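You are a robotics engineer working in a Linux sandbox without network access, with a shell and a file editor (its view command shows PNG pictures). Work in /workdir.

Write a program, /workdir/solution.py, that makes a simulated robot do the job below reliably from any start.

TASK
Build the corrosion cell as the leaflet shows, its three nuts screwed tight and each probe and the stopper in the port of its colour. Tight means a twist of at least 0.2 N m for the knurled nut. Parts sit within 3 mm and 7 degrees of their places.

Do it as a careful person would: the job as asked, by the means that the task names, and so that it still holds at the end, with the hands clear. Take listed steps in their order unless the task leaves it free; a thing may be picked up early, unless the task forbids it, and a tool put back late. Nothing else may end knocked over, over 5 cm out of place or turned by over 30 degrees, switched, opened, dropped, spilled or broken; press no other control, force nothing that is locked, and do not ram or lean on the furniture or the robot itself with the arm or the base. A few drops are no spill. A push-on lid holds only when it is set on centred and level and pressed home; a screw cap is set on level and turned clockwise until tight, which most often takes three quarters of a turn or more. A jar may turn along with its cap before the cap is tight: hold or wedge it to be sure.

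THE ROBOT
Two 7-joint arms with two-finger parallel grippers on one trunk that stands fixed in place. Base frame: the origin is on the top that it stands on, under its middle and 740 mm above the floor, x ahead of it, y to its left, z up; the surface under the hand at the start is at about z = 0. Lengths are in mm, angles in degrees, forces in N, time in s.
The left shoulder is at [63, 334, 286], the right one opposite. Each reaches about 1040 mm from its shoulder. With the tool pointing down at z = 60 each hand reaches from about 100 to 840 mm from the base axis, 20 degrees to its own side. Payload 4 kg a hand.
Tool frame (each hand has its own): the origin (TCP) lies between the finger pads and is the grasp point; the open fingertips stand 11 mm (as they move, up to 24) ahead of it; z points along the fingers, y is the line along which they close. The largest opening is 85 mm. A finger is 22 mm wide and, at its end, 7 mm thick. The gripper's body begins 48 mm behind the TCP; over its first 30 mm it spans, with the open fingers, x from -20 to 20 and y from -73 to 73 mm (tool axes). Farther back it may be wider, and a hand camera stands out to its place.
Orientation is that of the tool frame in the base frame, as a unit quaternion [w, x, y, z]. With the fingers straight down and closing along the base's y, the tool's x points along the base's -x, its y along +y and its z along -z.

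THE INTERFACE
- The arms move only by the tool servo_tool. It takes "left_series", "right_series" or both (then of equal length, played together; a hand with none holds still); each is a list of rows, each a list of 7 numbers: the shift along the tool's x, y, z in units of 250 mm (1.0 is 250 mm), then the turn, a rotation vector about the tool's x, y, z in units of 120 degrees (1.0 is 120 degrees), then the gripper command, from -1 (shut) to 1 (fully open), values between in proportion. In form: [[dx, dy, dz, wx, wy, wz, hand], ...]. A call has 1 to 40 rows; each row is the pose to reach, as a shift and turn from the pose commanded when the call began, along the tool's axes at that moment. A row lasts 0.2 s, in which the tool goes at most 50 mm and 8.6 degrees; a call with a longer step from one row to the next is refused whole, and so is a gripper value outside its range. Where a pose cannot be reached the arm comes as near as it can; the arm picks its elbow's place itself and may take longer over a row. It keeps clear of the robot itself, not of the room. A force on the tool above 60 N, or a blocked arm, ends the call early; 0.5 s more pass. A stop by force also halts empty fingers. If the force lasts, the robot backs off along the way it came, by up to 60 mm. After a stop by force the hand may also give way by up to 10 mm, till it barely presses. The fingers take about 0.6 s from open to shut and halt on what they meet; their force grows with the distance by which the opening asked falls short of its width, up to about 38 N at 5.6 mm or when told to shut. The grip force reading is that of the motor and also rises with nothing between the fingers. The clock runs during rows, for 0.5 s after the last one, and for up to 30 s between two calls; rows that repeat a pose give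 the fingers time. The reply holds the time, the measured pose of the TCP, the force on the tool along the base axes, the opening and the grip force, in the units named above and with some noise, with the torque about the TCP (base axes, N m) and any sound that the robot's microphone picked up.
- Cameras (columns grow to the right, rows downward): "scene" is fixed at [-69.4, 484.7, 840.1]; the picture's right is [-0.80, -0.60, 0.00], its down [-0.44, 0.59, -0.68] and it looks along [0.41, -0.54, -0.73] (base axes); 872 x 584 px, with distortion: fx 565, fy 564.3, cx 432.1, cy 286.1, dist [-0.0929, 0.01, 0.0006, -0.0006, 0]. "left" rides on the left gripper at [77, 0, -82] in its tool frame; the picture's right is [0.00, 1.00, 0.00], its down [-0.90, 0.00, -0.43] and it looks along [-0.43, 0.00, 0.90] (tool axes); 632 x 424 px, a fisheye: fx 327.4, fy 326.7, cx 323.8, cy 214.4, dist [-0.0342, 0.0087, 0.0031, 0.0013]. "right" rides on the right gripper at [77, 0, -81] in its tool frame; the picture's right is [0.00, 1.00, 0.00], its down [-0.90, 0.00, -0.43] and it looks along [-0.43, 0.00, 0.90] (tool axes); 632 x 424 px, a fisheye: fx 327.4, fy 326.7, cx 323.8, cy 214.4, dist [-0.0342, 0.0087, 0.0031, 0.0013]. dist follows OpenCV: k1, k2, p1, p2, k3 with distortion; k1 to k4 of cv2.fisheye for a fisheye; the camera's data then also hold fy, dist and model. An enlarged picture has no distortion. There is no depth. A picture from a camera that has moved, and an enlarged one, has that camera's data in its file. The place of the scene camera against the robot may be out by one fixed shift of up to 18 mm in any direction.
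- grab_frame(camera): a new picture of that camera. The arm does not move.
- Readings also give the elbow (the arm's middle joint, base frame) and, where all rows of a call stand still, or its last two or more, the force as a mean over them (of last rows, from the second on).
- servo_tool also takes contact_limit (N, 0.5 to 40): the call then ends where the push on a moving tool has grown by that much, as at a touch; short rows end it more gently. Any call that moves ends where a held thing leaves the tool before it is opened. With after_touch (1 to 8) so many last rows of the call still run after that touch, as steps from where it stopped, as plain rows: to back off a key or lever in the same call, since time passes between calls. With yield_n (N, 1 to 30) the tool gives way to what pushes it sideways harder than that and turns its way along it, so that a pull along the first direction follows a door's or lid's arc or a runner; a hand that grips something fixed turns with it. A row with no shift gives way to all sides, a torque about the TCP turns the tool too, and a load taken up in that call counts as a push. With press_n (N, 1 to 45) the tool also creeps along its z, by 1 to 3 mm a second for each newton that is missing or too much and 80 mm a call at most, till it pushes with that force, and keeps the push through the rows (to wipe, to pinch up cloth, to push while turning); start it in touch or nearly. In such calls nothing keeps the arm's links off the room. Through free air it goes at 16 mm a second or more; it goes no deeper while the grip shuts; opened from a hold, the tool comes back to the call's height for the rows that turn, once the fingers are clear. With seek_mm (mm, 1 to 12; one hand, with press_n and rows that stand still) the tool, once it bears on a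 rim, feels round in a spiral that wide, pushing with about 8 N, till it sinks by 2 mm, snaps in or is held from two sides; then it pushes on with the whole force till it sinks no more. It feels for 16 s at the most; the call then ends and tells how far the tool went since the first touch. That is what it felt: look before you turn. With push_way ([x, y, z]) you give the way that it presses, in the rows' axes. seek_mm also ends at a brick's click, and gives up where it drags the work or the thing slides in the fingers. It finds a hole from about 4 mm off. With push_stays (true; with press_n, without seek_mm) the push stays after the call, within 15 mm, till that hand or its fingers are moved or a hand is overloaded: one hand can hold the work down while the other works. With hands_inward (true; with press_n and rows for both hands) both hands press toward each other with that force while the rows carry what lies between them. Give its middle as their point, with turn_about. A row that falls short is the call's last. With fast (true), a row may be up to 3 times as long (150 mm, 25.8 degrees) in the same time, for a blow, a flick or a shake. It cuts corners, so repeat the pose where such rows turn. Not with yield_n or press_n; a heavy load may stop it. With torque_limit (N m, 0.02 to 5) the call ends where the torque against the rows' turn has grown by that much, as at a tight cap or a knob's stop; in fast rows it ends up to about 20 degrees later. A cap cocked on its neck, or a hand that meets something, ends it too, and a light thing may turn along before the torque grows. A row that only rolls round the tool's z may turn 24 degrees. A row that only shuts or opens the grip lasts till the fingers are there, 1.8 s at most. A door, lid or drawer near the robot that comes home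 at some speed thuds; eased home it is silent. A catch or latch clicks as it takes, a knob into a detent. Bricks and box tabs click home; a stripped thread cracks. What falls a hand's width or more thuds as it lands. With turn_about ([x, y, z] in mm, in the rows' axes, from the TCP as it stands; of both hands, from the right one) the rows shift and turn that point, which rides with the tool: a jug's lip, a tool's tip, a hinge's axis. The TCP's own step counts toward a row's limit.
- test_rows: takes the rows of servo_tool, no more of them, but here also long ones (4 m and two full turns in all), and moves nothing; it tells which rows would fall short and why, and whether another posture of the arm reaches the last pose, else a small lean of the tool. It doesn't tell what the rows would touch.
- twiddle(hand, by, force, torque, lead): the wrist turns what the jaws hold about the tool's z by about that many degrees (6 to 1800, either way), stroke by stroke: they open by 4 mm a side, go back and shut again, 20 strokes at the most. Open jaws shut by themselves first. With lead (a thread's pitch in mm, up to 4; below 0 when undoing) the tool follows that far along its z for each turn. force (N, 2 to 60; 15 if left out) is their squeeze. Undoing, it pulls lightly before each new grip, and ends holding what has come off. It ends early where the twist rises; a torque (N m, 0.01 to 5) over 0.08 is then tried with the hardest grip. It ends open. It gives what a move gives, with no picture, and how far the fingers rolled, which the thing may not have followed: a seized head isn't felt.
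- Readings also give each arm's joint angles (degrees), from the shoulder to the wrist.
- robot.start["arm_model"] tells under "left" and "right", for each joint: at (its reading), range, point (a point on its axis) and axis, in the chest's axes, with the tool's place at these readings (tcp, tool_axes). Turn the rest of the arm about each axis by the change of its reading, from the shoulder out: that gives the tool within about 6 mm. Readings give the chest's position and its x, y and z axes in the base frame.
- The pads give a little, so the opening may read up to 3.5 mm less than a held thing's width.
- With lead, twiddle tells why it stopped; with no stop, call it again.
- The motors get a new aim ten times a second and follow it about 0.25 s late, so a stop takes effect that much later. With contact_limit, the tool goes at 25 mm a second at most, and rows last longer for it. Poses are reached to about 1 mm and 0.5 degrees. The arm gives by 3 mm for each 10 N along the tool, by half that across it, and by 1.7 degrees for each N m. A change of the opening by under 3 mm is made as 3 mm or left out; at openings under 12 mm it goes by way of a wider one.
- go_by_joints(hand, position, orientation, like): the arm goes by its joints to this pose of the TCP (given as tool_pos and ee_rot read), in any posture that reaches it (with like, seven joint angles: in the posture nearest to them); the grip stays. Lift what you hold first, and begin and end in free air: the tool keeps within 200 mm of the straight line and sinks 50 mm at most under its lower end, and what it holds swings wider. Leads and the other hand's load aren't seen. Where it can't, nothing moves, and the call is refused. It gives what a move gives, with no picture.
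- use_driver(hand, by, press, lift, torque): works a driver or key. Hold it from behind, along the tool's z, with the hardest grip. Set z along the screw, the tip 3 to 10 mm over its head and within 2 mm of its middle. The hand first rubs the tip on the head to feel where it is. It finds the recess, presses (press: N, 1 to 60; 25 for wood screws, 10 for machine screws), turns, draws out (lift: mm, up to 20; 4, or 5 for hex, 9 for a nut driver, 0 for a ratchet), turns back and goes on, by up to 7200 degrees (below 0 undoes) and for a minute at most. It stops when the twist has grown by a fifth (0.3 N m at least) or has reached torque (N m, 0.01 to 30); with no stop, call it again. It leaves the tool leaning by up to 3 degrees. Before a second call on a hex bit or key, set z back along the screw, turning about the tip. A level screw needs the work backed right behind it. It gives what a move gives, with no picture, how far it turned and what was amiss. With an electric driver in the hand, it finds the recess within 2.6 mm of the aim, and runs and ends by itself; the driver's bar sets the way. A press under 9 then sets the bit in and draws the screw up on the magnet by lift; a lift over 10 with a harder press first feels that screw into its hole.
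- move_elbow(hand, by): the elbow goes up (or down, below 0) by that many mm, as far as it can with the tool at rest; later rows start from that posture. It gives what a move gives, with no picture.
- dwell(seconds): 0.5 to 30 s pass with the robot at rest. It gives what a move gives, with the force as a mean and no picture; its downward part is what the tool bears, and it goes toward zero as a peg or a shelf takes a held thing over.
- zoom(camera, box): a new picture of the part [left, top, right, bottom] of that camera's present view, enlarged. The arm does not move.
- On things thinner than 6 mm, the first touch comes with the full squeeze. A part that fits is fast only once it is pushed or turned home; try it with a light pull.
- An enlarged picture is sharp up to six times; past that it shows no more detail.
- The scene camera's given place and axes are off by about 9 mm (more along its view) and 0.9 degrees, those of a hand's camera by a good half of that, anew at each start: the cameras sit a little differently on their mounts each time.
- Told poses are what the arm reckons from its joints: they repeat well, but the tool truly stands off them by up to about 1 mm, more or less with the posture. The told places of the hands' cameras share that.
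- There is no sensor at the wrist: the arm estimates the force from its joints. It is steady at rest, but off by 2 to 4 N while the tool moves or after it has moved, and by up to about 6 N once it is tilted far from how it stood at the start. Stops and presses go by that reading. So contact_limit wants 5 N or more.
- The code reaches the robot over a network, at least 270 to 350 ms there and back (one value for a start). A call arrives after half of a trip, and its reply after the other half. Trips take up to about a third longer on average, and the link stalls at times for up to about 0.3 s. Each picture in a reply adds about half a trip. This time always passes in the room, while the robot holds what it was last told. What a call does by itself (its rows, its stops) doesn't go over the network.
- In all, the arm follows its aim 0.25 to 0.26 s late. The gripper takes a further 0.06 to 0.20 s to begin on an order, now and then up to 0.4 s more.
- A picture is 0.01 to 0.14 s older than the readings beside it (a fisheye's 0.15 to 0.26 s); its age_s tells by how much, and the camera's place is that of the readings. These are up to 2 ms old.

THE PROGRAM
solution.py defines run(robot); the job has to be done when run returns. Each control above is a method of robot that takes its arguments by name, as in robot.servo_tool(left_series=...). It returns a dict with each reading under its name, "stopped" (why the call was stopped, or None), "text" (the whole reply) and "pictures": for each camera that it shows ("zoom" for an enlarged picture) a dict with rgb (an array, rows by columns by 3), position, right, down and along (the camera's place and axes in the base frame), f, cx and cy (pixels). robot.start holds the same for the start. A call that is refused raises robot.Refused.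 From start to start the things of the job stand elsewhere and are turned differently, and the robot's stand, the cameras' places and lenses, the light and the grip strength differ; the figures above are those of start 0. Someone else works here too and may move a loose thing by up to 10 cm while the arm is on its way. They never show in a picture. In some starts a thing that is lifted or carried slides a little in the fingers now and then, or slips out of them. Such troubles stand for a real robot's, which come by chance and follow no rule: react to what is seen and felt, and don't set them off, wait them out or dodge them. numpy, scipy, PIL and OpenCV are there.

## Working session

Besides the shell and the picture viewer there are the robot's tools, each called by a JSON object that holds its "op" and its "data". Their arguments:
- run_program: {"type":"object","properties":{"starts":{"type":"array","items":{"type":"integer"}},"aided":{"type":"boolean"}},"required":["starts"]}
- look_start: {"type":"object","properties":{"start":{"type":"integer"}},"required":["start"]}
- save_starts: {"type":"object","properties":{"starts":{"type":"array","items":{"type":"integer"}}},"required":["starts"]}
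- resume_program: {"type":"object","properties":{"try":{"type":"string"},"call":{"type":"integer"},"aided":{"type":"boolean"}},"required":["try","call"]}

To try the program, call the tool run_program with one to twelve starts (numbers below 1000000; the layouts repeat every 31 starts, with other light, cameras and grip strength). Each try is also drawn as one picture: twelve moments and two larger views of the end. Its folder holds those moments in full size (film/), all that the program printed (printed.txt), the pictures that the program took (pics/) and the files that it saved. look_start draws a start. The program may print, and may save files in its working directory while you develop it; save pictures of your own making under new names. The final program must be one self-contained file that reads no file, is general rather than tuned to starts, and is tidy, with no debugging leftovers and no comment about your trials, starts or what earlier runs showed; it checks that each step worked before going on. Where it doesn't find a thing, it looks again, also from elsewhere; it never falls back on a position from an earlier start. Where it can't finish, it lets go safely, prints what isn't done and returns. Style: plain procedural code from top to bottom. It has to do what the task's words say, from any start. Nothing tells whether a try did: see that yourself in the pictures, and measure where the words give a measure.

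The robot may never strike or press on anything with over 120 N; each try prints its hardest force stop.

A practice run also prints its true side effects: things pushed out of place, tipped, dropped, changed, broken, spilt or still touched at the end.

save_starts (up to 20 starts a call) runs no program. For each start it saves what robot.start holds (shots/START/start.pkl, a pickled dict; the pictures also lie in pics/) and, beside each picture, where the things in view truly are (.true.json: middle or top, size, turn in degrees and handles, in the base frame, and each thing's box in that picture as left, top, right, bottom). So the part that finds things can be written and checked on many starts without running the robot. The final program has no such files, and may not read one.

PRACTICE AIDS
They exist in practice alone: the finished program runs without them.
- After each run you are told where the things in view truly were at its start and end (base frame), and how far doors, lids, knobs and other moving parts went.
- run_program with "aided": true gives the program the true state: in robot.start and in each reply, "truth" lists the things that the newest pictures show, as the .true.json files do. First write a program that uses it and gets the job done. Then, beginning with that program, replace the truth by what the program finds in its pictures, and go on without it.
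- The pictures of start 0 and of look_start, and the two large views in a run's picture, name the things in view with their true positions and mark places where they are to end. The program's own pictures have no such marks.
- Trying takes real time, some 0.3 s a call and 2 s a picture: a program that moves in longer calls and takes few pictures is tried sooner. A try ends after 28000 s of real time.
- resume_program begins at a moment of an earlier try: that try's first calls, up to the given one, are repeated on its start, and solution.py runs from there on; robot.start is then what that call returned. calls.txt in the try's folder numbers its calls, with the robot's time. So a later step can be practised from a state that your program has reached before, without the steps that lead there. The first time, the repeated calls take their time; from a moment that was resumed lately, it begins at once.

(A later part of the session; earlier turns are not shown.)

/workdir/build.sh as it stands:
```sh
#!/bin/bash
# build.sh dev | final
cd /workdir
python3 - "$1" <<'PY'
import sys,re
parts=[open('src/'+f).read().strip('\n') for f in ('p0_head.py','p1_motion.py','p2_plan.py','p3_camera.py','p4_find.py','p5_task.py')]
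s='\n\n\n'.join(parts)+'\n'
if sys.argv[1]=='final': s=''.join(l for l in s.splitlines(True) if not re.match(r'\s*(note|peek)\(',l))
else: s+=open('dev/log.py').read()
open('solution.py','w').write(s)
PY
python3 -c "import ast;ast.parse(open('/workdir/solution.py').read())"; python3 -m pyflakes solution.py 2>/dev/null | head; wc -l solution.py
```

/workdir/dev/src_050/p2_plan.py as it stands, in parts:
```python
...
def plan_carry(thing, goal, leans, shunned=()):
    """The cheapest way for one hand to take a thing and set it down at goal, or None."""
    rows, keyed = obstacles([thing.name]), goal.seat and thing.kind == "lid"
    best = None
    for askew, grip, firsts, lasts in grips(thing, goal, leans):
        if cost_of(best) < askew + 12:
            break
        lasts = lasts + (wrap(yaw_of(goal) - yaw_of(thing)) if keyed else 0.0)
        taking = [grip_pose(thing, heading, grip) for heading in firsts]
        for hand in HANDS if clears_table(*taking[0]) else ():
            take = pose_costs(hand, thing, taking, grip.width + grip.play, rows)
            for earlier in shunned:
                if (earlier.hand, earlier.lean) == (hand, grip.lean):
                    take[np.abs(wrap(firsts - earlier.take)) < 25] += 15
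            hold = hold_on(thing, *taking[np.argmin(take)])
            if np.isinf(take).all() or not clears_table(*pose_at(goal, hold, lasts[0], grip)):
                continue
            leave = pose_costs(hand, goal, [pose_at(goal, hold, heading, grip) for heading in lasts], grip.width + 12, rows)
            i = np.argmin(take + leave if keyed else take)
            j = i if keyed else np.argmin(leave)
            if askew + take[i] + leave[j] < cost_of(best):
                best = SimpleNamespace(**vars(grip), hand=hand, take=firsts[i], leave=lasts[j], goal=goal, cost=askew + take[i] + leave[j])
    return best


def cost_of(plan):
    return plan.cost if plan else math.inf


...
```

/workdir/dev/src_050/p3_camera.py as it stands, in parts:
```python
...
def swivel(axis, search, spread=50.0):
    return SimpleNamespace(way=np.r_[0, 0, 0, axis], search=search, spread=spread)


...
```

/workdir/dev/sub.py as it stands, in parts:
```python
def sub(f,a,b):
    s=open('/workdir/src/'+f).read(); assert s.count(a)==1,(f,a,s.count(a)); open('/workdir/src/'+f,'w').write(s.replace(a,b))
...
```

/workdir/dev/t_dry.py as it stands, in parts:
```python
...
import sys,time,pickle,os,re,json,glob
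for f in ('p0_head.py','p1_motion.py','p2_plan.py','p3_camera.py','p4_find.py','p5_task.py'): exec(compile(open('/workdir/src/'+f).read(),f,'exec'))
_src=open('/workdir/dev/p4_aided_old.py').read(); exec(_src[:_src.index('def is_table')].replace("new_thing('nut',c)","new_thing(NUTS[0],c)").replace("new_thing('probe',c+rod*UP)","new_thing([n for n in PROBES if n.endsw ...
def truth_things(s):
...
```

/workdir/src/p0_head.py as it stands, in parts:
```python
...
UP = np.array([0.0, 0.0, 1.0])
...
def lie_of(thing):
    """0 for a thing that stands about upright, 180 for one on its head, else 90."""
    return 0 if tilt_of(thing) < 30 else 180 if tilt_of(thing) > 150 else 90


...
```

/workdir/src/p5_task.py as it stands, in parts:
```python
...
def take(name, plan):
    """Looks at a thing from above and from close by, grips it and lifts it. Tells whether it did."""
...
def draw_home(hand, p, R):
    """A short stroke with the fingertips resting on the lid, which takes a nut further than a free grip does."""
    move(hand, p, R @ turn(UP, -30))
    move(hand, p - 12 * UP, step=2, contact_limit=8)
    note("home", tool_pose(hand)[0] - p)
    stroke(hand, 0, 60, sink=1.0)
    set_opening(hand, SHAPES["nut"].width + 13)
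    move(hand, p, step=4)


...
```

```bash
cd /workdir && cat src/p4_find.py
```

```text
# ---------------------------------------------------------------- finding things by their colours

def tone_of(rgb):
    """Log brightness, log red over green and log blue over green."""
    return np.log(np.stack([rgb.mean(-1), rgb[..., 0] / rgb[..., 1], rgb[..., 2] / rgb[..., 1]], -1))


def tones(view):
    """The picture's tones. Notes the table's tone too, which stands in for views that show too little of the table."""
    if not hasattr(view, "tones"):
        view.tones = tone_of(cv2.GaussianBlur(view.rgb, (0, 0), 0.8) + 1)
        places = grid(np.arange(60, 480, 12), np.arange(-380, 440, 12), [0])
        places = places[visible(view, places)]
        if len(places) > 150 or view.hand not in state.table_tone:
            state.table_tone[view.hand] = np.median(sample(view.tones, project(view, places)[None])[0], axis=0)
        view.table_tone = state.table_tone[view.hand]
    return view.tones


def likeness(view, colour):
    """How well each pixel matches a colour, from 0 to 1. The mirror disc has no colour of its own, only an edge.

    A colour is reckoned in several shades, since it fades where a bright picture clips.
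    """
    tone = tones(view)
    if colour == "edge":
        slope = np.hypot(*np.gradient(tone[..., 0]))
        return slope ** 2 / (slope ** 2 + 0.02 ** 2)
    middle, spread = np.array(COLOURS[colour])
    brightness, red, blue = np.exp(view.table_tone + middle)
    rgb = np.array([red, 1, blue]) * 3 * brightness / (red + 1 + blue)
    shades = tone_of(np.minimum(np.outer(np.exp(np.linspace(-0.3, 0.3, 13)), rgb), 256))
    misses = [tone[..., 0] - shades[6, 0]] + [tone[..., k] - np.interp(tone[..., 0], shades[:, 0], shades[:, k]) for k in (1, 2)]
    return np.exp(-0.5 * sum((miss / s) ** 2 for miss, s in zip(misses, spread))).astype(np.float32)


def band(inner, outer, z):
    return np.vstack([circle(radius, z, int(3 * radius) + 6) for radius in np.linspace(inner, outer, 4)])


def paint_of(thing):
    if thing.kind == "tube" and underside(thing) > PLATE_TOP / 2:  # The plate shows through it.
        return "dark teal"
    return PROBES[thing.name][0] if thing.kind == "probe" else PAINTS[thing.kind]


def template(thing):
    """Where a thing shows a colour (weight above 0) and where it does not: a list of colour, level points, weight."""
    kind = thing.kind
    side = np.linspace(-1, 1, 30)
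    plate, rim = grid(side, side, [0]), np.vstack([grid(side, [-1, 1], [0]), grid([-1, 1], side, [0])])
    if kind == "base":
        word = grid(np.arange(-24, 25, 2), [-76, -74, -72], [PLATE_TOP])
        return [("plate", 80 * plate + PLATE_TOP * UP, 0.7), ("plate", 96 * rim + PLATE_TOP * UP, -0.7),
                ("plate", word, -0.15), ("brass", circle(23, RING_TOP, 60), 0.5)]
    if kind == "holder":
        top = np.array([*HOLDER_HALF, 0])
        return [("grey", 0.9 * top * plate + HOLDER_TOP * UP, 0.6), ("grey", (top + 25) * rim + HOLDER_TOP * UP, -0.6),
                ("edge", top * rim + HOLDER_TOP * UP, 0.8), ("edge", (top - 9) * rim + HOLDER_TOP * UP, -0.8)]
    if kind == "leaflet":
        slope, across = np.array([0, LEAFLET_DEPTH / LEAFLET_TOP, 1]), grid(np.arange(-200, 201, 5), [0], [0])
        beside = grid([-240, -230, -220, 220, 230, 240], [0], [0])
        layers = [("cream", across - [0, 15, 0], -0.3), ("cream", across + (LEAFLET_TOP + 20) * slope, -0.2)]
        for z in (10, LEAFLET_TOP / 2, LEAFLET_TOP - 10):
            layers += [("cream", across + z * slope, 0.4), ("cream", beside + z * slope, -0.2)]
        return layers
    if kind == "lid":
        rings = [(f"{paint} ring", PORT_RADIUS * spoke(port) + band(7, 11, LID_THICKNESS), 0.25)
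                 for paint, _, port in PROBES.values() if f"{paint} ring" in COLOURS]
        return rings + [("white", band(52, 64, LID_THICKNESS), 0.5), ("white", band(92, 100, LID_THICKNESS), -0.5)]
    shape, colour = SHAPES[kind], paint_of(thing)
    if lie_of(thing) == 90:
        inner = shape.radius if kind == "disc" else min(shape.radius, shape.height / 2)
        outer = math.hypot(shape.radius, shape.height / 2)
        return [(colour, band(1, 0.8 * inner, shape.radius), 1.0), (colour, band(outer + 6, outer + 13, shape.radius), -1.0)]
    if kind == "tube":
        return [(colour, band(48, 56, 40), 1.2), (colour, band(85, 100, 40), -0.6), (colour, band(2, 20, 40), -0.6)]
    if kind == "disc":
        return [(colour, circle(shape.radius, shape.height, 60), 1.3), (colour, band(2, 13, shape.height), -1.0),
                (colour, band(30, 38, shape.height), -0.5)]
    return [(colour, band(BORES.get(kind, 2) + 2, shape.radius - 2, shape.height), 1.0),
            (colour, band(shape.radius + 9, shape.radius + 16, shape.height), -1.0)]


def colour_map(views, colour, z):
    """A plan of the level z: how well each cell matches the colour in the views that show it."""
    cells = grid(MAP_X, MAP_Y, [z]).reshape(len(MAP_X), len(MAP_Y), 3)
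    total, weight = np.zeros((2, len(MAP_X), len(MAP_Y)), np.float32)
    for view in views:
        coarse = cells[1::3, 1::3].reshape(-1, 3)
        shown = visible(view, coarse) * (400 / np.linalg.norm(coarse - view.eye, axis=1)) ** 3
        shown = cv2.resize(shown.reshape(cells[1::3, 1::3].shape[:2]), total.shape[::-1])
        total += shown * sample(likeness(view, colour), project(view, cells))
        weight += shown
    return total / (weight + 0.1)


def candidates(name, views, level=0.0, lie=0, lift=0.0):
    """The free places at a level over which the views, laid over each other, look most like that thing."""
    thing = laid(name, level * UP, lie)
    layers, maps = template(thing), {}
    for colour, points, _ in layers:
        if (colour, points[0, 2]) not in maps:
            maps[colour, points[0, 2]] = colour_map(views, colour, level + lift + points[0, 2])
    yaws = {"base": np.arange(0, 360, 6), "lid": np.arange(0, 360, 10), "holder": np.arange(0, 180, 5),
            "leaflet": np.arange(-160, -19, 4)}.get(thing.kind, [0])
    scores = np.zeros((len(yaws), len(MAP_X), len(MAP_Y)), np.float32)
    for score, yaw in zip(scores, yaws):
        for colour, points, weight in layers:
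            cells = np.rint((points @ turn(UP, yaw).T)[:, :2] / MAP_STEP).astype(int)
            reach = np.abs(cells).max()
            kernel = np.zeros((2 * reach + 1, 2 * reach + 1), np.float32)
            np.add.at(kernel, tuple((cells + reach).T), weight / len(points))
            score += cv2.filter2D(maps[colour, points[0, 2]], -1, kernel, borderType=cv2.BORDER_CONSTANT)
    places, found = grid(MAP_X, MAP_Y, [level]), []
    margin = 9 if name == "disc" and lie else 1  # On its rim it is a mere knot of edges, as is the border of any known thing.
    best = (scores.max(0) * ndimage.minimum_filter(is_free(places).reshape(scores.shape[1:]), margin)).ravel()
    while len(found) < 4 and best.max() > max(0.15, 0.55 * found[0].score if found else 0):
        i = best.argmax()
        found.append(new_thing(name, places[i] + lift * UP, yaws[scores.reshape(len(yaws), -1)[:, i].argmax()]))
        found[-1].score = float(best[i])
        best[np.linalg.norm(places - places[i], axis=1) < (1.8 * SHAPES[thing.kind].radius if thing.kind in SHAPES else 100)] = 0
    return found


def is_free(places):
    """Which places lie on the table, the base, the holder or the lid, with no known thing on them but the open cell's parts."""
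    faces, sky = [solids(thing)[0] for thing in state.things.values() if thing.kind in ("base", "holder", "lid")], 1e6 * UP
    taken = hidden(places + UP, sky, known_solids(() if "lid" in state.cell else state.cell[1:]))
    return ~taken & ((places[:, 2] < 3) | hidden(places - 3 * UP, sky, faces))


def best_views(thing, views):
    worth = [seen_edges(thing, view)[1] / np.linalg.norm(view.eye - thing.at) for view in views]
    return [views[i] for i in np.argsort(worth)[::-1][:3]]


def locate(name, views):
    """Looks for a thing where it stands before the work, and notes it where the views bear it out best."""
    fits = []
    for spot in candidates(name, views, HOLDER_TOP if name in PROBES else 0.0):
        nearest = best_views(spot, views)
        fit = fit_edges(fit_edges(spot, nearest, sliding(spot, 10, 5)), nearest, sliding(spot, 2, 1))
        note("candidate", name, fit.at, yaw_of(fit), fit.score, fit.support)
        if fit.support > LEAST_SUPPORT[fit.kind] and is_free(fit.at[None])[0]:
            fits.append(fit)
    if fits:
        state.things[name] = max(fits, key=lambda fit: fit.score * fit.support ** 2)


def colour_at(points, colour, views):
    """How well the views show a colour at these points."""
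    return np.median([sample(likeness(view, colour), project(view, points)[None]).mean() for view in views])


def has_its_colour(thing, views):
    shape, colour = SHAPES[thing.kind], paint_of(thing)
    points = on(thing, circle(max(0.7 * shape.radius, shape.wall), 0.75 * shape.height, 24))
    return colour == "edge" or colour_at(points, colour, views) > 0.1


def stands_in_port(probe, view):
    """Whether the top of a probe's handle shows where it belongs. Its edges tell little against the port's ring."""
    top = on(probe, circle(0.77 * SHAPES["probe"].radius, SHAPES["probe"].height, 24))
    share = (sample(likeness(view, paint_of(probe)), project(view, top)[None]) > 0.1).mean()
    note("in_port", probe.name, share)
    return share > 0.55


def adopt(fit):
    """Notes a fit as the thing's place, if the pictures bear it out."""
    note("fit", fit.name, fit.at, fit.at - state.things[fit.name].at, yaw_of(fit), tilt_of(fit), fit.support)
    if fit.support < LEAST_SUPPORT[fit.kind]:
        return False
    state.things[fit.name].at, state.things[fit.name].axes = fit.at, fit.axes
    return True


def sight(name, view, maybe_upended=False):
    """Measures anew where a resting thing is; tells whether it is still there."""
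    thing = state.things[name]
    freedoms = sliding(thing, 8, 2) + [shift(UP, 0, 1.0)] * (thing.kind in ("base", "lid"))
    fit = fit_edges(thing, [view], freedoms)
    if maybe_upended and thing.kind in UPENDED_BONUS and lie_of(thing) == 0:
        both = fit, fit_edges(upended(thing), [view], freedoms)
        fit = max(both, key=lambda fit: fit.support + UPENDED_BONUS[fit.kind] * (lie_of(fit) == 180))
    return (thing.kind != "probe" or has_its_colour(fit, [view])) and adopt(fit)


def move_cell(before):
    """Takes all that is in the cell along with the one part whose place has just been measured anew."""
    after = state.things[before.name]
    swivelled = after.axes @ before.axes.T
    for part in [state.things[name] for name in state.cell if name != before.name]:
        part.at, part.axes = after.at + swivelled @ (part.at - before.at), swivelled @ part.axes


def sight_cell(view):
    """Measures anew where the cell is, by its lid or else by its base."""
    before = copy_of(state.things["lid" if "lid" in state.cell else "base"])
    seen = sight(before.name, view)
    move_cell(before)
    return seen


def sight_height(name, view, play=0.3):
    """Measures anew how high a thing is that can only move up and down: on a stud or between the fingers."""
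    thing = state.things[name]
    return adopt(fit_edges(thing, [view], [shift(UP, 12, 5.0), shift([1, 0, 0], play, play), shift([0, 1, 0], play, play)]))


def sight_held(name, view):
    """Measures anew how a thing sits between the fingers. The lid's weight can also swing it."""
    if name != "lid":
        return sight_height(name, view)
    ahead, across = spoke(heading_of(view.R)), view.R[:, 1]
    freedoms = [shift(UP, 12, 8), shift(ahead, 0, 2), shift(across, 0, 1), swivel(across, 8, 4), swivel(ahead, 0, 2), swivel(UP, 8, 4)]
    return adopt(fit_edges(state.things[name], [view], freedoms, pivot=view.p + 20 * view.R[:, 2]))


# ---------------------------------------------------------------- surveying the table

def sweep(radius, twist=0.0):
    """Views of the whole table from high up, three from each hand."""
    views = []
    for hand in HANDS:
        for outward in (-55, -5, 40):
            if travel(hand, *around(hand, outward, radius, 420, twist, lean=-14)):
                note("survey", hand, outward)
                views.append(look(hand))
    return views


def views_over(hand, at, stations, most=math.inf):
    """Views of a place from stations over it, each a height, a twist of the hand and a shift along the tool's x and y."""
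    views, rows = [], obstacles()
    for z, twist, x, y in stations:
        R = tool_axes(bearing(at - SHOULDER[hand]) + twist)
        p, R = within_reach(hand, level_with(at + R @ [x, y, 0], z), R)
        if len(views) < most and clearance(p, R, 85, UP, rows) > 15 and (swing if views and z > 214 else travel)(hand, p, R):
            note("cal", hand, z, twist)
            views.append(look(hand))
    return views


def calibrate(views):
    """Finds the base roughly, and then on it how both cameras sit. Adds the views taken for that."""
    stations = [(330, -90, 0, -70), (330, 0, -70, 0), (330, 90, 40, 70), (215, 120, 0, 30),
                (215, 60, -60, -30), (215, 0, 20, -30), (215, -60, -60, 30), (215, -120, 0, 0)]
    for base in candidates("base", views)[:2]:
        state.things["base"] = base
        for hand in HANDS[::-1]:
            if not state.calibrated[hand]:
                close = views_over(hand, base.at, stations)
                if not fit_mount(hand, close):
                    break
                views += close
        del state.things["base"]
    for view in views:
        mount(view, state.mounts[view.hand])
    return all(state.calibrated.values())


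def locate_all(names, views):
    """Looks for those of these things that are not known; tells whether all are known then."""
    for name in names:
        if name not in state.things:
            locate(name, views)
    return all(name in state.things for name in names)


def survey():
    """Finds the whole kit, looking again from elsewhere for what is missing."""
    names = [*FIXTURES, "lid", "cap", "tube", *NUTS, "disc", *PROBES]
    views = [make_view(hand, state.robot.start["pictures"][hand], tool_pose(hand)[0], opening(hand)) for hand in HANDS]
    for hand in HANDS:
        p, R = state.aim[hand]
        move(hand, level_with(p, max(p[2], 400)), step=40)
    for radius, twist in SWEEPS:
        views += sweep(radius, twist)
        if (all(state.calibrated.values()) or calibrate(views)) and locate_all(names, views):
            feet = [rows[rows[:, 2] < 25] for rows in [robot_body(), *map(body, state.things.values())]]
            state.table = ConvexHull(np.vstack(feet)[:, :2]).equations
            return
    raise Unfinished("not found: " + ", ".join(name for name in names if name not in state.things))


# ---------------------------------------------------------------- finding what was moved or has fallen

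def tumbling(thing):
    """The freedoms of a thing that may rest on anything."""
    tips = [swivel(UP, 0, 5), swivel(thing.axes[:, 1], 12, 15)] if lie_of(thing) == 90 else [swivel(axis, 10, 10) for axis in np.eye(3)[:2]]
    return [shift([1, 0, 0], 0, 5), shift([0, 1, 0], 0, 5), shift(UP, 10, 10), *tips] + [swivel(UP, 0, 5)] * (thing.kind == "lid")


def guesses(spot, lies):
    """The ways in which a thing can rest at a spot with these lies: flat, lying, or with one side up on something."""
    flat = [laid(spot.name, spot.at, lie, yaw=yaw_of(spot)) for lie in lies if lie != 90]
    lying = [laid(spot.name, spot.at, 90, toward) for toward in range(0, 360, 15) if 90 in lies]
    propped = [laid(spot.name, spot.at, abs(lie - 10), toward, yaw_of(spot)) for lie in lies if lie != 90 for toward in range(0, 360, 45)]
    return flat + lying + propped * (spot.kind != "probe")


def likely_spots(name, views):
    """Where the colours hint at a thing on all that it can have fallen on, the best first: each a score and guesses."""
    thing, spots = new_thing(name, [0, 0, 0]), []
    for level in [0.0, PLATE_TOP, HOLDER_TOP] + [lid.at[2] + LID_THICKNESS for lid in state.things.values() if lid.kind == "lid"]:
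        if thing.kind == "probe":  # It lies, stands on its rod, or has its rod in a hole.
            ways = [(90, 0.0, (90,)), (0, rod_of(name), (0,))] + ([(0, 0.0, (0,))] if level > rod_of(name) + 5 else [])
        else:
            ways = [(lie, 0.0, SHAPES[thing.kind].lies) for lie in SHAPES[thing.kind].lies[:2]]
        if name == "lid" and level == PLATE_TOP:  # It can hang over the tube's rim, or lie on the studs.
            ways += [(0, z - level, (0,)) for z in (SEAT_HEIGHT["lid"] - 6, STUD_TOP)]
        for lie, lift, lies in ways:
            spots += [(spot.score, guesses(spot, lies)) for spot in candidates(name, views, level, lie, lift)]
    return sorted([spot for spot in spots if off_table(spot[1][0].at) < 180], key=lambda spot: -spot[0])


def is_buried(thing):
    """Whether a thing would be inside the holder or the leaflet, but for a rod in its hole."""
    points = np.array([middle_of(thing), on(thing, -rod_of(thing.name) * UP) if lie_of(thing) == 90 else middle_of(thing)])
    return hidden(points, 1e6 * UP, [solids(state.things[name])[0] for name in ("holder", "leaflet")]).any()


def evidence(fit):
    """How much speaks for a fit. One that is not propped up is the likelier."""
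    if is_buried(fit):
        return -math.inf
    level = min(abs(tilt_of(fit) - lie) for lie in (0, 90, 180)) < 0.01
    return (fit.support - LEAST_SUPPORT[fit.kind] * (0.84 if level else 1.0)) * fit.count


def fit_fallen(guessed, views):
    """Of these ways for a thing to rest, the one that the views bear out best."""
    views, floor = best_views(guessed[0], views), underside(guessed[0]) - 1 - SHAPES[guessed[0].kind].radius / 25
    fits = loose = sorted([fit_edges(guess, views, sliding(guess, 10, 8), middle_of(guess)) for guess in guessed], key=evidence)[::-1]
    for most in (5, 2) if len(fits) > 1 else ():
        loose = sorted([fit_edges(fit, views, tumbling(fit), middle_of(fit)) for fit in loose[:most]], key=evidence)[::-1]
        fits = fits + [fit for fit in loose if underside(fit) > floor]
    best = max(fits, key=evidence)
    note("candidate", best.name, guessed[0].at, "best", middle_of(best), tilt_of(best), best.support, best.count)
    return best


def close_views(thing):
    """Views of a thing from close by and from three sides."""
    shape, at, views = SHAPES[thing.kind], middle_of(thing), []
    height = max(170, at[2] + 100 + shape.radius)
    for hand in sorted(HANDS, key=lambda hand: abs(apart(at, SHOULDER[hand]) - 420)):
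        if len(views) < 3:
            set_opening(hand, 85)
            views += views_over(hand, at, [(height, twist, x, 0) for x in (20, 90) for twist in (0, 110, -110, 55, -55)], 3 - len(views))
    return views


def is_empty_seat(disc, views):
    """Whether what looks like the disc is only its seat, in which the bare plate shows."""
    middle, bare = middle_of(disc), colour_at(on(disc, band(2, 12, SHAPES["disc"].height)), "plate", views)
    return apart(middle, state.things["base"].at) < 15 and (middle[2] < PLATE_TOP + 5 or bare > min(disc.support, 0.7))


def is_genuine(fit, views):
    """Whether a fit has its thing's colour, and is not some known thing."""
    views, others = best_views(fit, views), [thing for thing in state.things.values() if thing.kind in ("nut", "probe")]
    if is_buried(fit) or (fit.name == "disc" and is_empty_seat(fit, views)):
        return False
    return all(np.linalg.norm(middle_of(fit) - middle_of(other)) > 15 for other in others) and has_its_colour(fit, views)


def is_new(guessed, earlier):
    return all(len(guessed) != len(other) or np.linalg.norm(guessed[0].at - other[0].at) > 8 for other in earlier)


def search(lost, views, tried):
    """Looks for a thing where it was and wherever it can have fallen, then at the likeliest new spots from close by."""
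    options, fits = [], []
    for score, guessed in [(0.6, [lost])] + likely_spots(lost.name, views):
        if len(options) < 9 and is_new(guessed, tried + [other for _, _, other in options]):
            fit = fit_fallen(guessed, views)
            options.append((score * fit.support ** 2 * math.sqrt(fit.count) * (0.2 + is_genuine(fit, views)), fit, guessed))
    for _, rough, guessed in sorted(options, key=lambda option: -option[0])[:3]:
        views += close_views(rough)
        tried.append(guessed)
        fit = fit_fallen(guessed, views)
        if fit.support > LEAST_SUPPORT[fit.kind] and is_genuine(fit, views):
            fits.append(fit)
            if fit.support > 1.6 * LEAST_SUPPORT[fit.kind]:
                break
    return fits


def find_again(name, hand):
    """Looks for a thing that may not be where it was: first from over that place, then all over the table."""
    note("find_again", name)
    rise(hand)
    set_opening(hand, 85)
    lost, moved, tried, fits = state.things.pop(name), [], [], []
    views = views_over(hand, lost.at, [(330, twist, x, y) for twist, x, y in ((0, -60, 0), (70, -30, 90), (-70, -30, -90))])
    if name == "base":
        moved = [name]
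    elif name in PROBES and views and apart(lost.at, state.things["holder"].at) < HOLDER_HALF[0] and not sight("holder", views[0]):
        moved = ["holder"] + [other for other in PROBES if other not in (name, *state.cell)]
        state.things = {other: thing for other, thing in state.things.items() if other not in moved}
    for more in (None, *SWEEPS):
        views += sweep(*more) if more else []
        if locate_all(moved, views):
            if name in moved:
                return
            fits += search(lost, views, tried)
            if any(fit.support > 1.35 * LEAST_SUPPORT[fit.kind] for fit in fits):
                break
    if not fits:
        raise Unfinished(f"the {name} is nowhere to be seen")
    state.things[name] = max(fits, key=evidence)
    note("found", name, state.things[name].at, state.things[name].axes[:, 2], state.things[name].support)
```

```bash
cd /workdir && cat dev/sub.py && ./build.sh final && awk 'length>135 {print FILENAME": "FNR": "length}' solution.py | wc -l; awk 'length>138 {print FNR": "$0}' solution.py; grep -n -i "trial\|start \|earlier\|debug\|todo" solution.py | head -40
```

```text
def sub(f,a,b):
    s=open('/workdir/src/'+f).read(); assert s.count(a)==1,(f,a,s.count(a)); open('/workdir/src/'+f,'w').write(s.replace(a,b))
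def between(f,a,b,new):
    s=open('/workdir/src/'+f).read(); i=s.index(a); j=s.index(b,i) if b else len(s); open('/workdir/src/'+f,'w').write(s[:i]+new+s[j:])
1947 solution.py
10
92: LEAST_SUPPORT = {"base": 0.55, "holder": 0.4, "leaflet": 0.3, "lid": 0.45, "tube": 0.2, "disc": 0.42, "cap": 0.5, "nut": 0.47, "probe": 0.4}
570:     inside = (np.hypot(local[..., 0], local[..., 1]) - shape.radius < rows[:, 3] + 3) & (np.abs(local[..., 2]) - shape.height / 2 < rows[:, 3] + 3)
628:                 best = SimpleNamespace(**vars(grip), hand=hand, take=firsts[i], leave=lasts[j], goal=goal, cost=askew + take[i] + leave[j])
1386:     tips = [swivel(UP, 0, 5), swivel(thing.axes[:, 1], 12, 15)] if lie_of(thing) == 90 else [swivel(axis, 10, 10) for axis in np.eye(3)[:2]]
1621:                 best = SimpleNamespace(first=first, start=starts[-1], end=ends[0], last=last, climbs=upright and plan.lean or z > here[0][2] + 2,
618:            for earlier in shunned:
619:                if (earlier.hand, earlier.lean) == (hand, grip.lean):
620:                    take[np.abs(wrap(firsts - earlier.take)) < 25] += 15
1027:    def pixels_at(trial):
1028:        moved = nudged(thing, freedoms, trial, pivot)
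1031:    def slopes_at(trial, across):
1032:        return np.stack([((pixels_at(trial + 0.1 * e) - pixels_at(trial)) * across).sum(1) * 10 for e in unit], 1)
1034:    def gather(function, trial, *extra):
1035:        moved = nudged(thing, freedoms, trial, pivot)
1046:    trials = np.stack(np.meshgrid(*[np.arange(-n, n + 1) * s / max(n, 1) for s, n in zip(search, counts)]), -1).reshape(-1, len(freedoms))
1047:    columns = np.rint(2 * (trials @ slopes.T + reach)).astype(int).clip(0, 4 * reach)
1049:    amounts = trials[np.argmax(scores * np.exp(-0.02 * ((trials / spread) ** 2).sum(1)))]
1084:        def misses(trial):
1085:            moved, rows = nudged(base, freedoms, trial[6:], base.at), [trial[:6] / spread]
1087:                mount(view, trial[:6])
1463:def is_new(guessed, earlier):
1464:    return all(len(guessed) != len(other) or np.linalg.norm(guessed[0].at - other[0].at) > 8 for other in earlier)
1600:    The hand climbs to a first pose, goes from start to end, upright or leaning as it is, and comes down from a last pose.
```

```bash
cd /workdir && cat > /tmp/e.py <<'EOF'
import sys,re; sys.path.insert(0,'/workdir/dev')
from sub import *
sub('p0_head.py','''LEAST_SUPPORT = {"base": 0.55, "holder": 0.4, "leaflet": 0.3, "lid": 0.45, "tube": 0.2, "disc": 0.42, "cap": 0.5, "nut": 0.47, "probe": 0.4}''',
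'''LEAST_SUPPORT = {"base": 0.55, "holder": 0.4, "leaflet": 0.3, "lid": 0.45, "tube": 0.2,
                 "disc": 0.42, "cap": 0.5, "nut": 0.47, "probe": 0.4}''')
sub('p2_plan.py','''    inside = (np.hypot(local[..., 0], local[..., 1]) - shape.radius < rows[:, 3] + 3) & (np.abs(local[..., 2]) - shape.height / 2 < rows[:, 3] + 3)
    return way[2] < 0.999 and inside.any()''',
'''    outside = np.maximum(np.hypot(local[..., 0], local[..., 1]) - shape.radius, np.abs(local[..., 2]) - shape.height / 2)
    return way[2] < 0.999 and (outside < rows[:, 3] + 3).any()''')
sub('p2_plan.py','''            if askew + take[i] + leave[j] < cost_of(best):
                best = SimpleNamespace(**vars(grip), hand=hand, take=firsts[i], leave=lasts[j], goal=goal, cost=askew + take[i] + leave[j])''',
'''            cost = askew + take[i] + leave[j]
            if cost < cost_of(best):
                best = SimpleNamespace(**vars(grip), hand=hand, take=firsts[i], leave=lasts[j], goal=goal, cost=cost)''')
sub('p4_find.py','''    tips = [swivel(UP, 0, 5), swivel(thing.axes[:, 1], 12, 15)] if lie_of(thing) == 90 else [swivel(axis, 10, 10) for axis in np.eye(3)[:2]]
''','''    if lie_of(thing) == 90:
        tips = [swivel(UP, 0, 5), swivel(thing.axes[:, 1], 12, 15)]
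    else:
        tips = [swivel(axis, 10, 10) for axis in np.eye(3)[:2]]
''')
sub('p5_task.py','''                best = SimpleNamespace(first=first, start=starts[-1], end=ends[0], last=last, climbs=upright and plan.lean or z > here[0][2] + 2,
                                       early=early, late=twist - early, bow=bow, lack=lack, cost=cost)''',
'''                best = SimpleNamespace(first=first, start=starts[-1], end=ends[0], last=last, bow=bow, lack=lack, cost=cost,
                                       climbs=upright and plan.lean or z > here[0][2] + 2, early=early, late=twist - early)''')
sub('p5_task.py','"""A short stroke with the fingertips resting on the lid, which takes a nut further than a free grip does."""',
'"""A last short stroke with the pads as low on the nut as they go, their tips resting on the lid."""')
s=open('/workdir/src/p3_camera.py').read()
s=re.sub(r'\btrials\b','lattice',s); s=re.sub(r'\btrial\b','values',s)
open('/workdir/src/p3_camera.py','w').write(s)
EOF
python3 /tmp/e.py && grep -n "values\|lattice" src/p3_camera.py; ./build.sh dev && python3 dev/lint.py | grep -v "unused local"; export OMP_NUM_THREADS=1; timeout 500 python3 dev/t_dry.py 0 6 11 2>&1 | tail -5; cp -r src dev/src_053
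```

```text
68:    return pieces + [drum(50, 0, 335, 10) + shoulder * [1, 1, 0] for shoulder in SHOULDER.values()]
172:        edges += [ring_edge(PAINT_RADIUS, LID_THICKNESS, PORT_RADIUS * spoke(port)) for _, _, port in PROBES.values() if port]
252:    def pixels_at(values):
253:        moved = nudged(thing, freedoms, values, pivot)
256:    def slopes_at(values, across):
257:        return np.stack([((pixels_at(values + 0.1 * e) - pixels_at(values)) * across).sum(1) * 10 for e in unit], 1)
259:    def gather(function, values, *extra):
260:        moved = nudged(thing, freedoms, values, pivot)
271:    lattice = np.stack(np.meshgrid(*[np.arange(-n, n + 1) * s / max(n, 1) for s, n in zip(search, counts)]), -1).reshape(-1, len(freedoms))
272:    columns = np.rint(2 * (lattice @ slopes.T + reach)).astype(int).clip(0, 4 * reach)
274:    amounts = lattice[np.argmax(scores * np.exp(-0.02 * ((lattice / spread) ** 2).sum(1)))]
309:        def misses(values):
310:            moved, rows = nudged(base, freedoms, values[6:], base.at), [values[:6] / spread]
312:                mount(view, values[:6])
2031 solution.py
unused globals []
0 8s cpu, 1126s 424 calls <third n r 35 -40 42> 
6 6s cpu, 1067s 409 calls <cap l 35 90 43>|cap c4.6 z161 b140 
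11 8s cpu, 1231s 475 calls  
```

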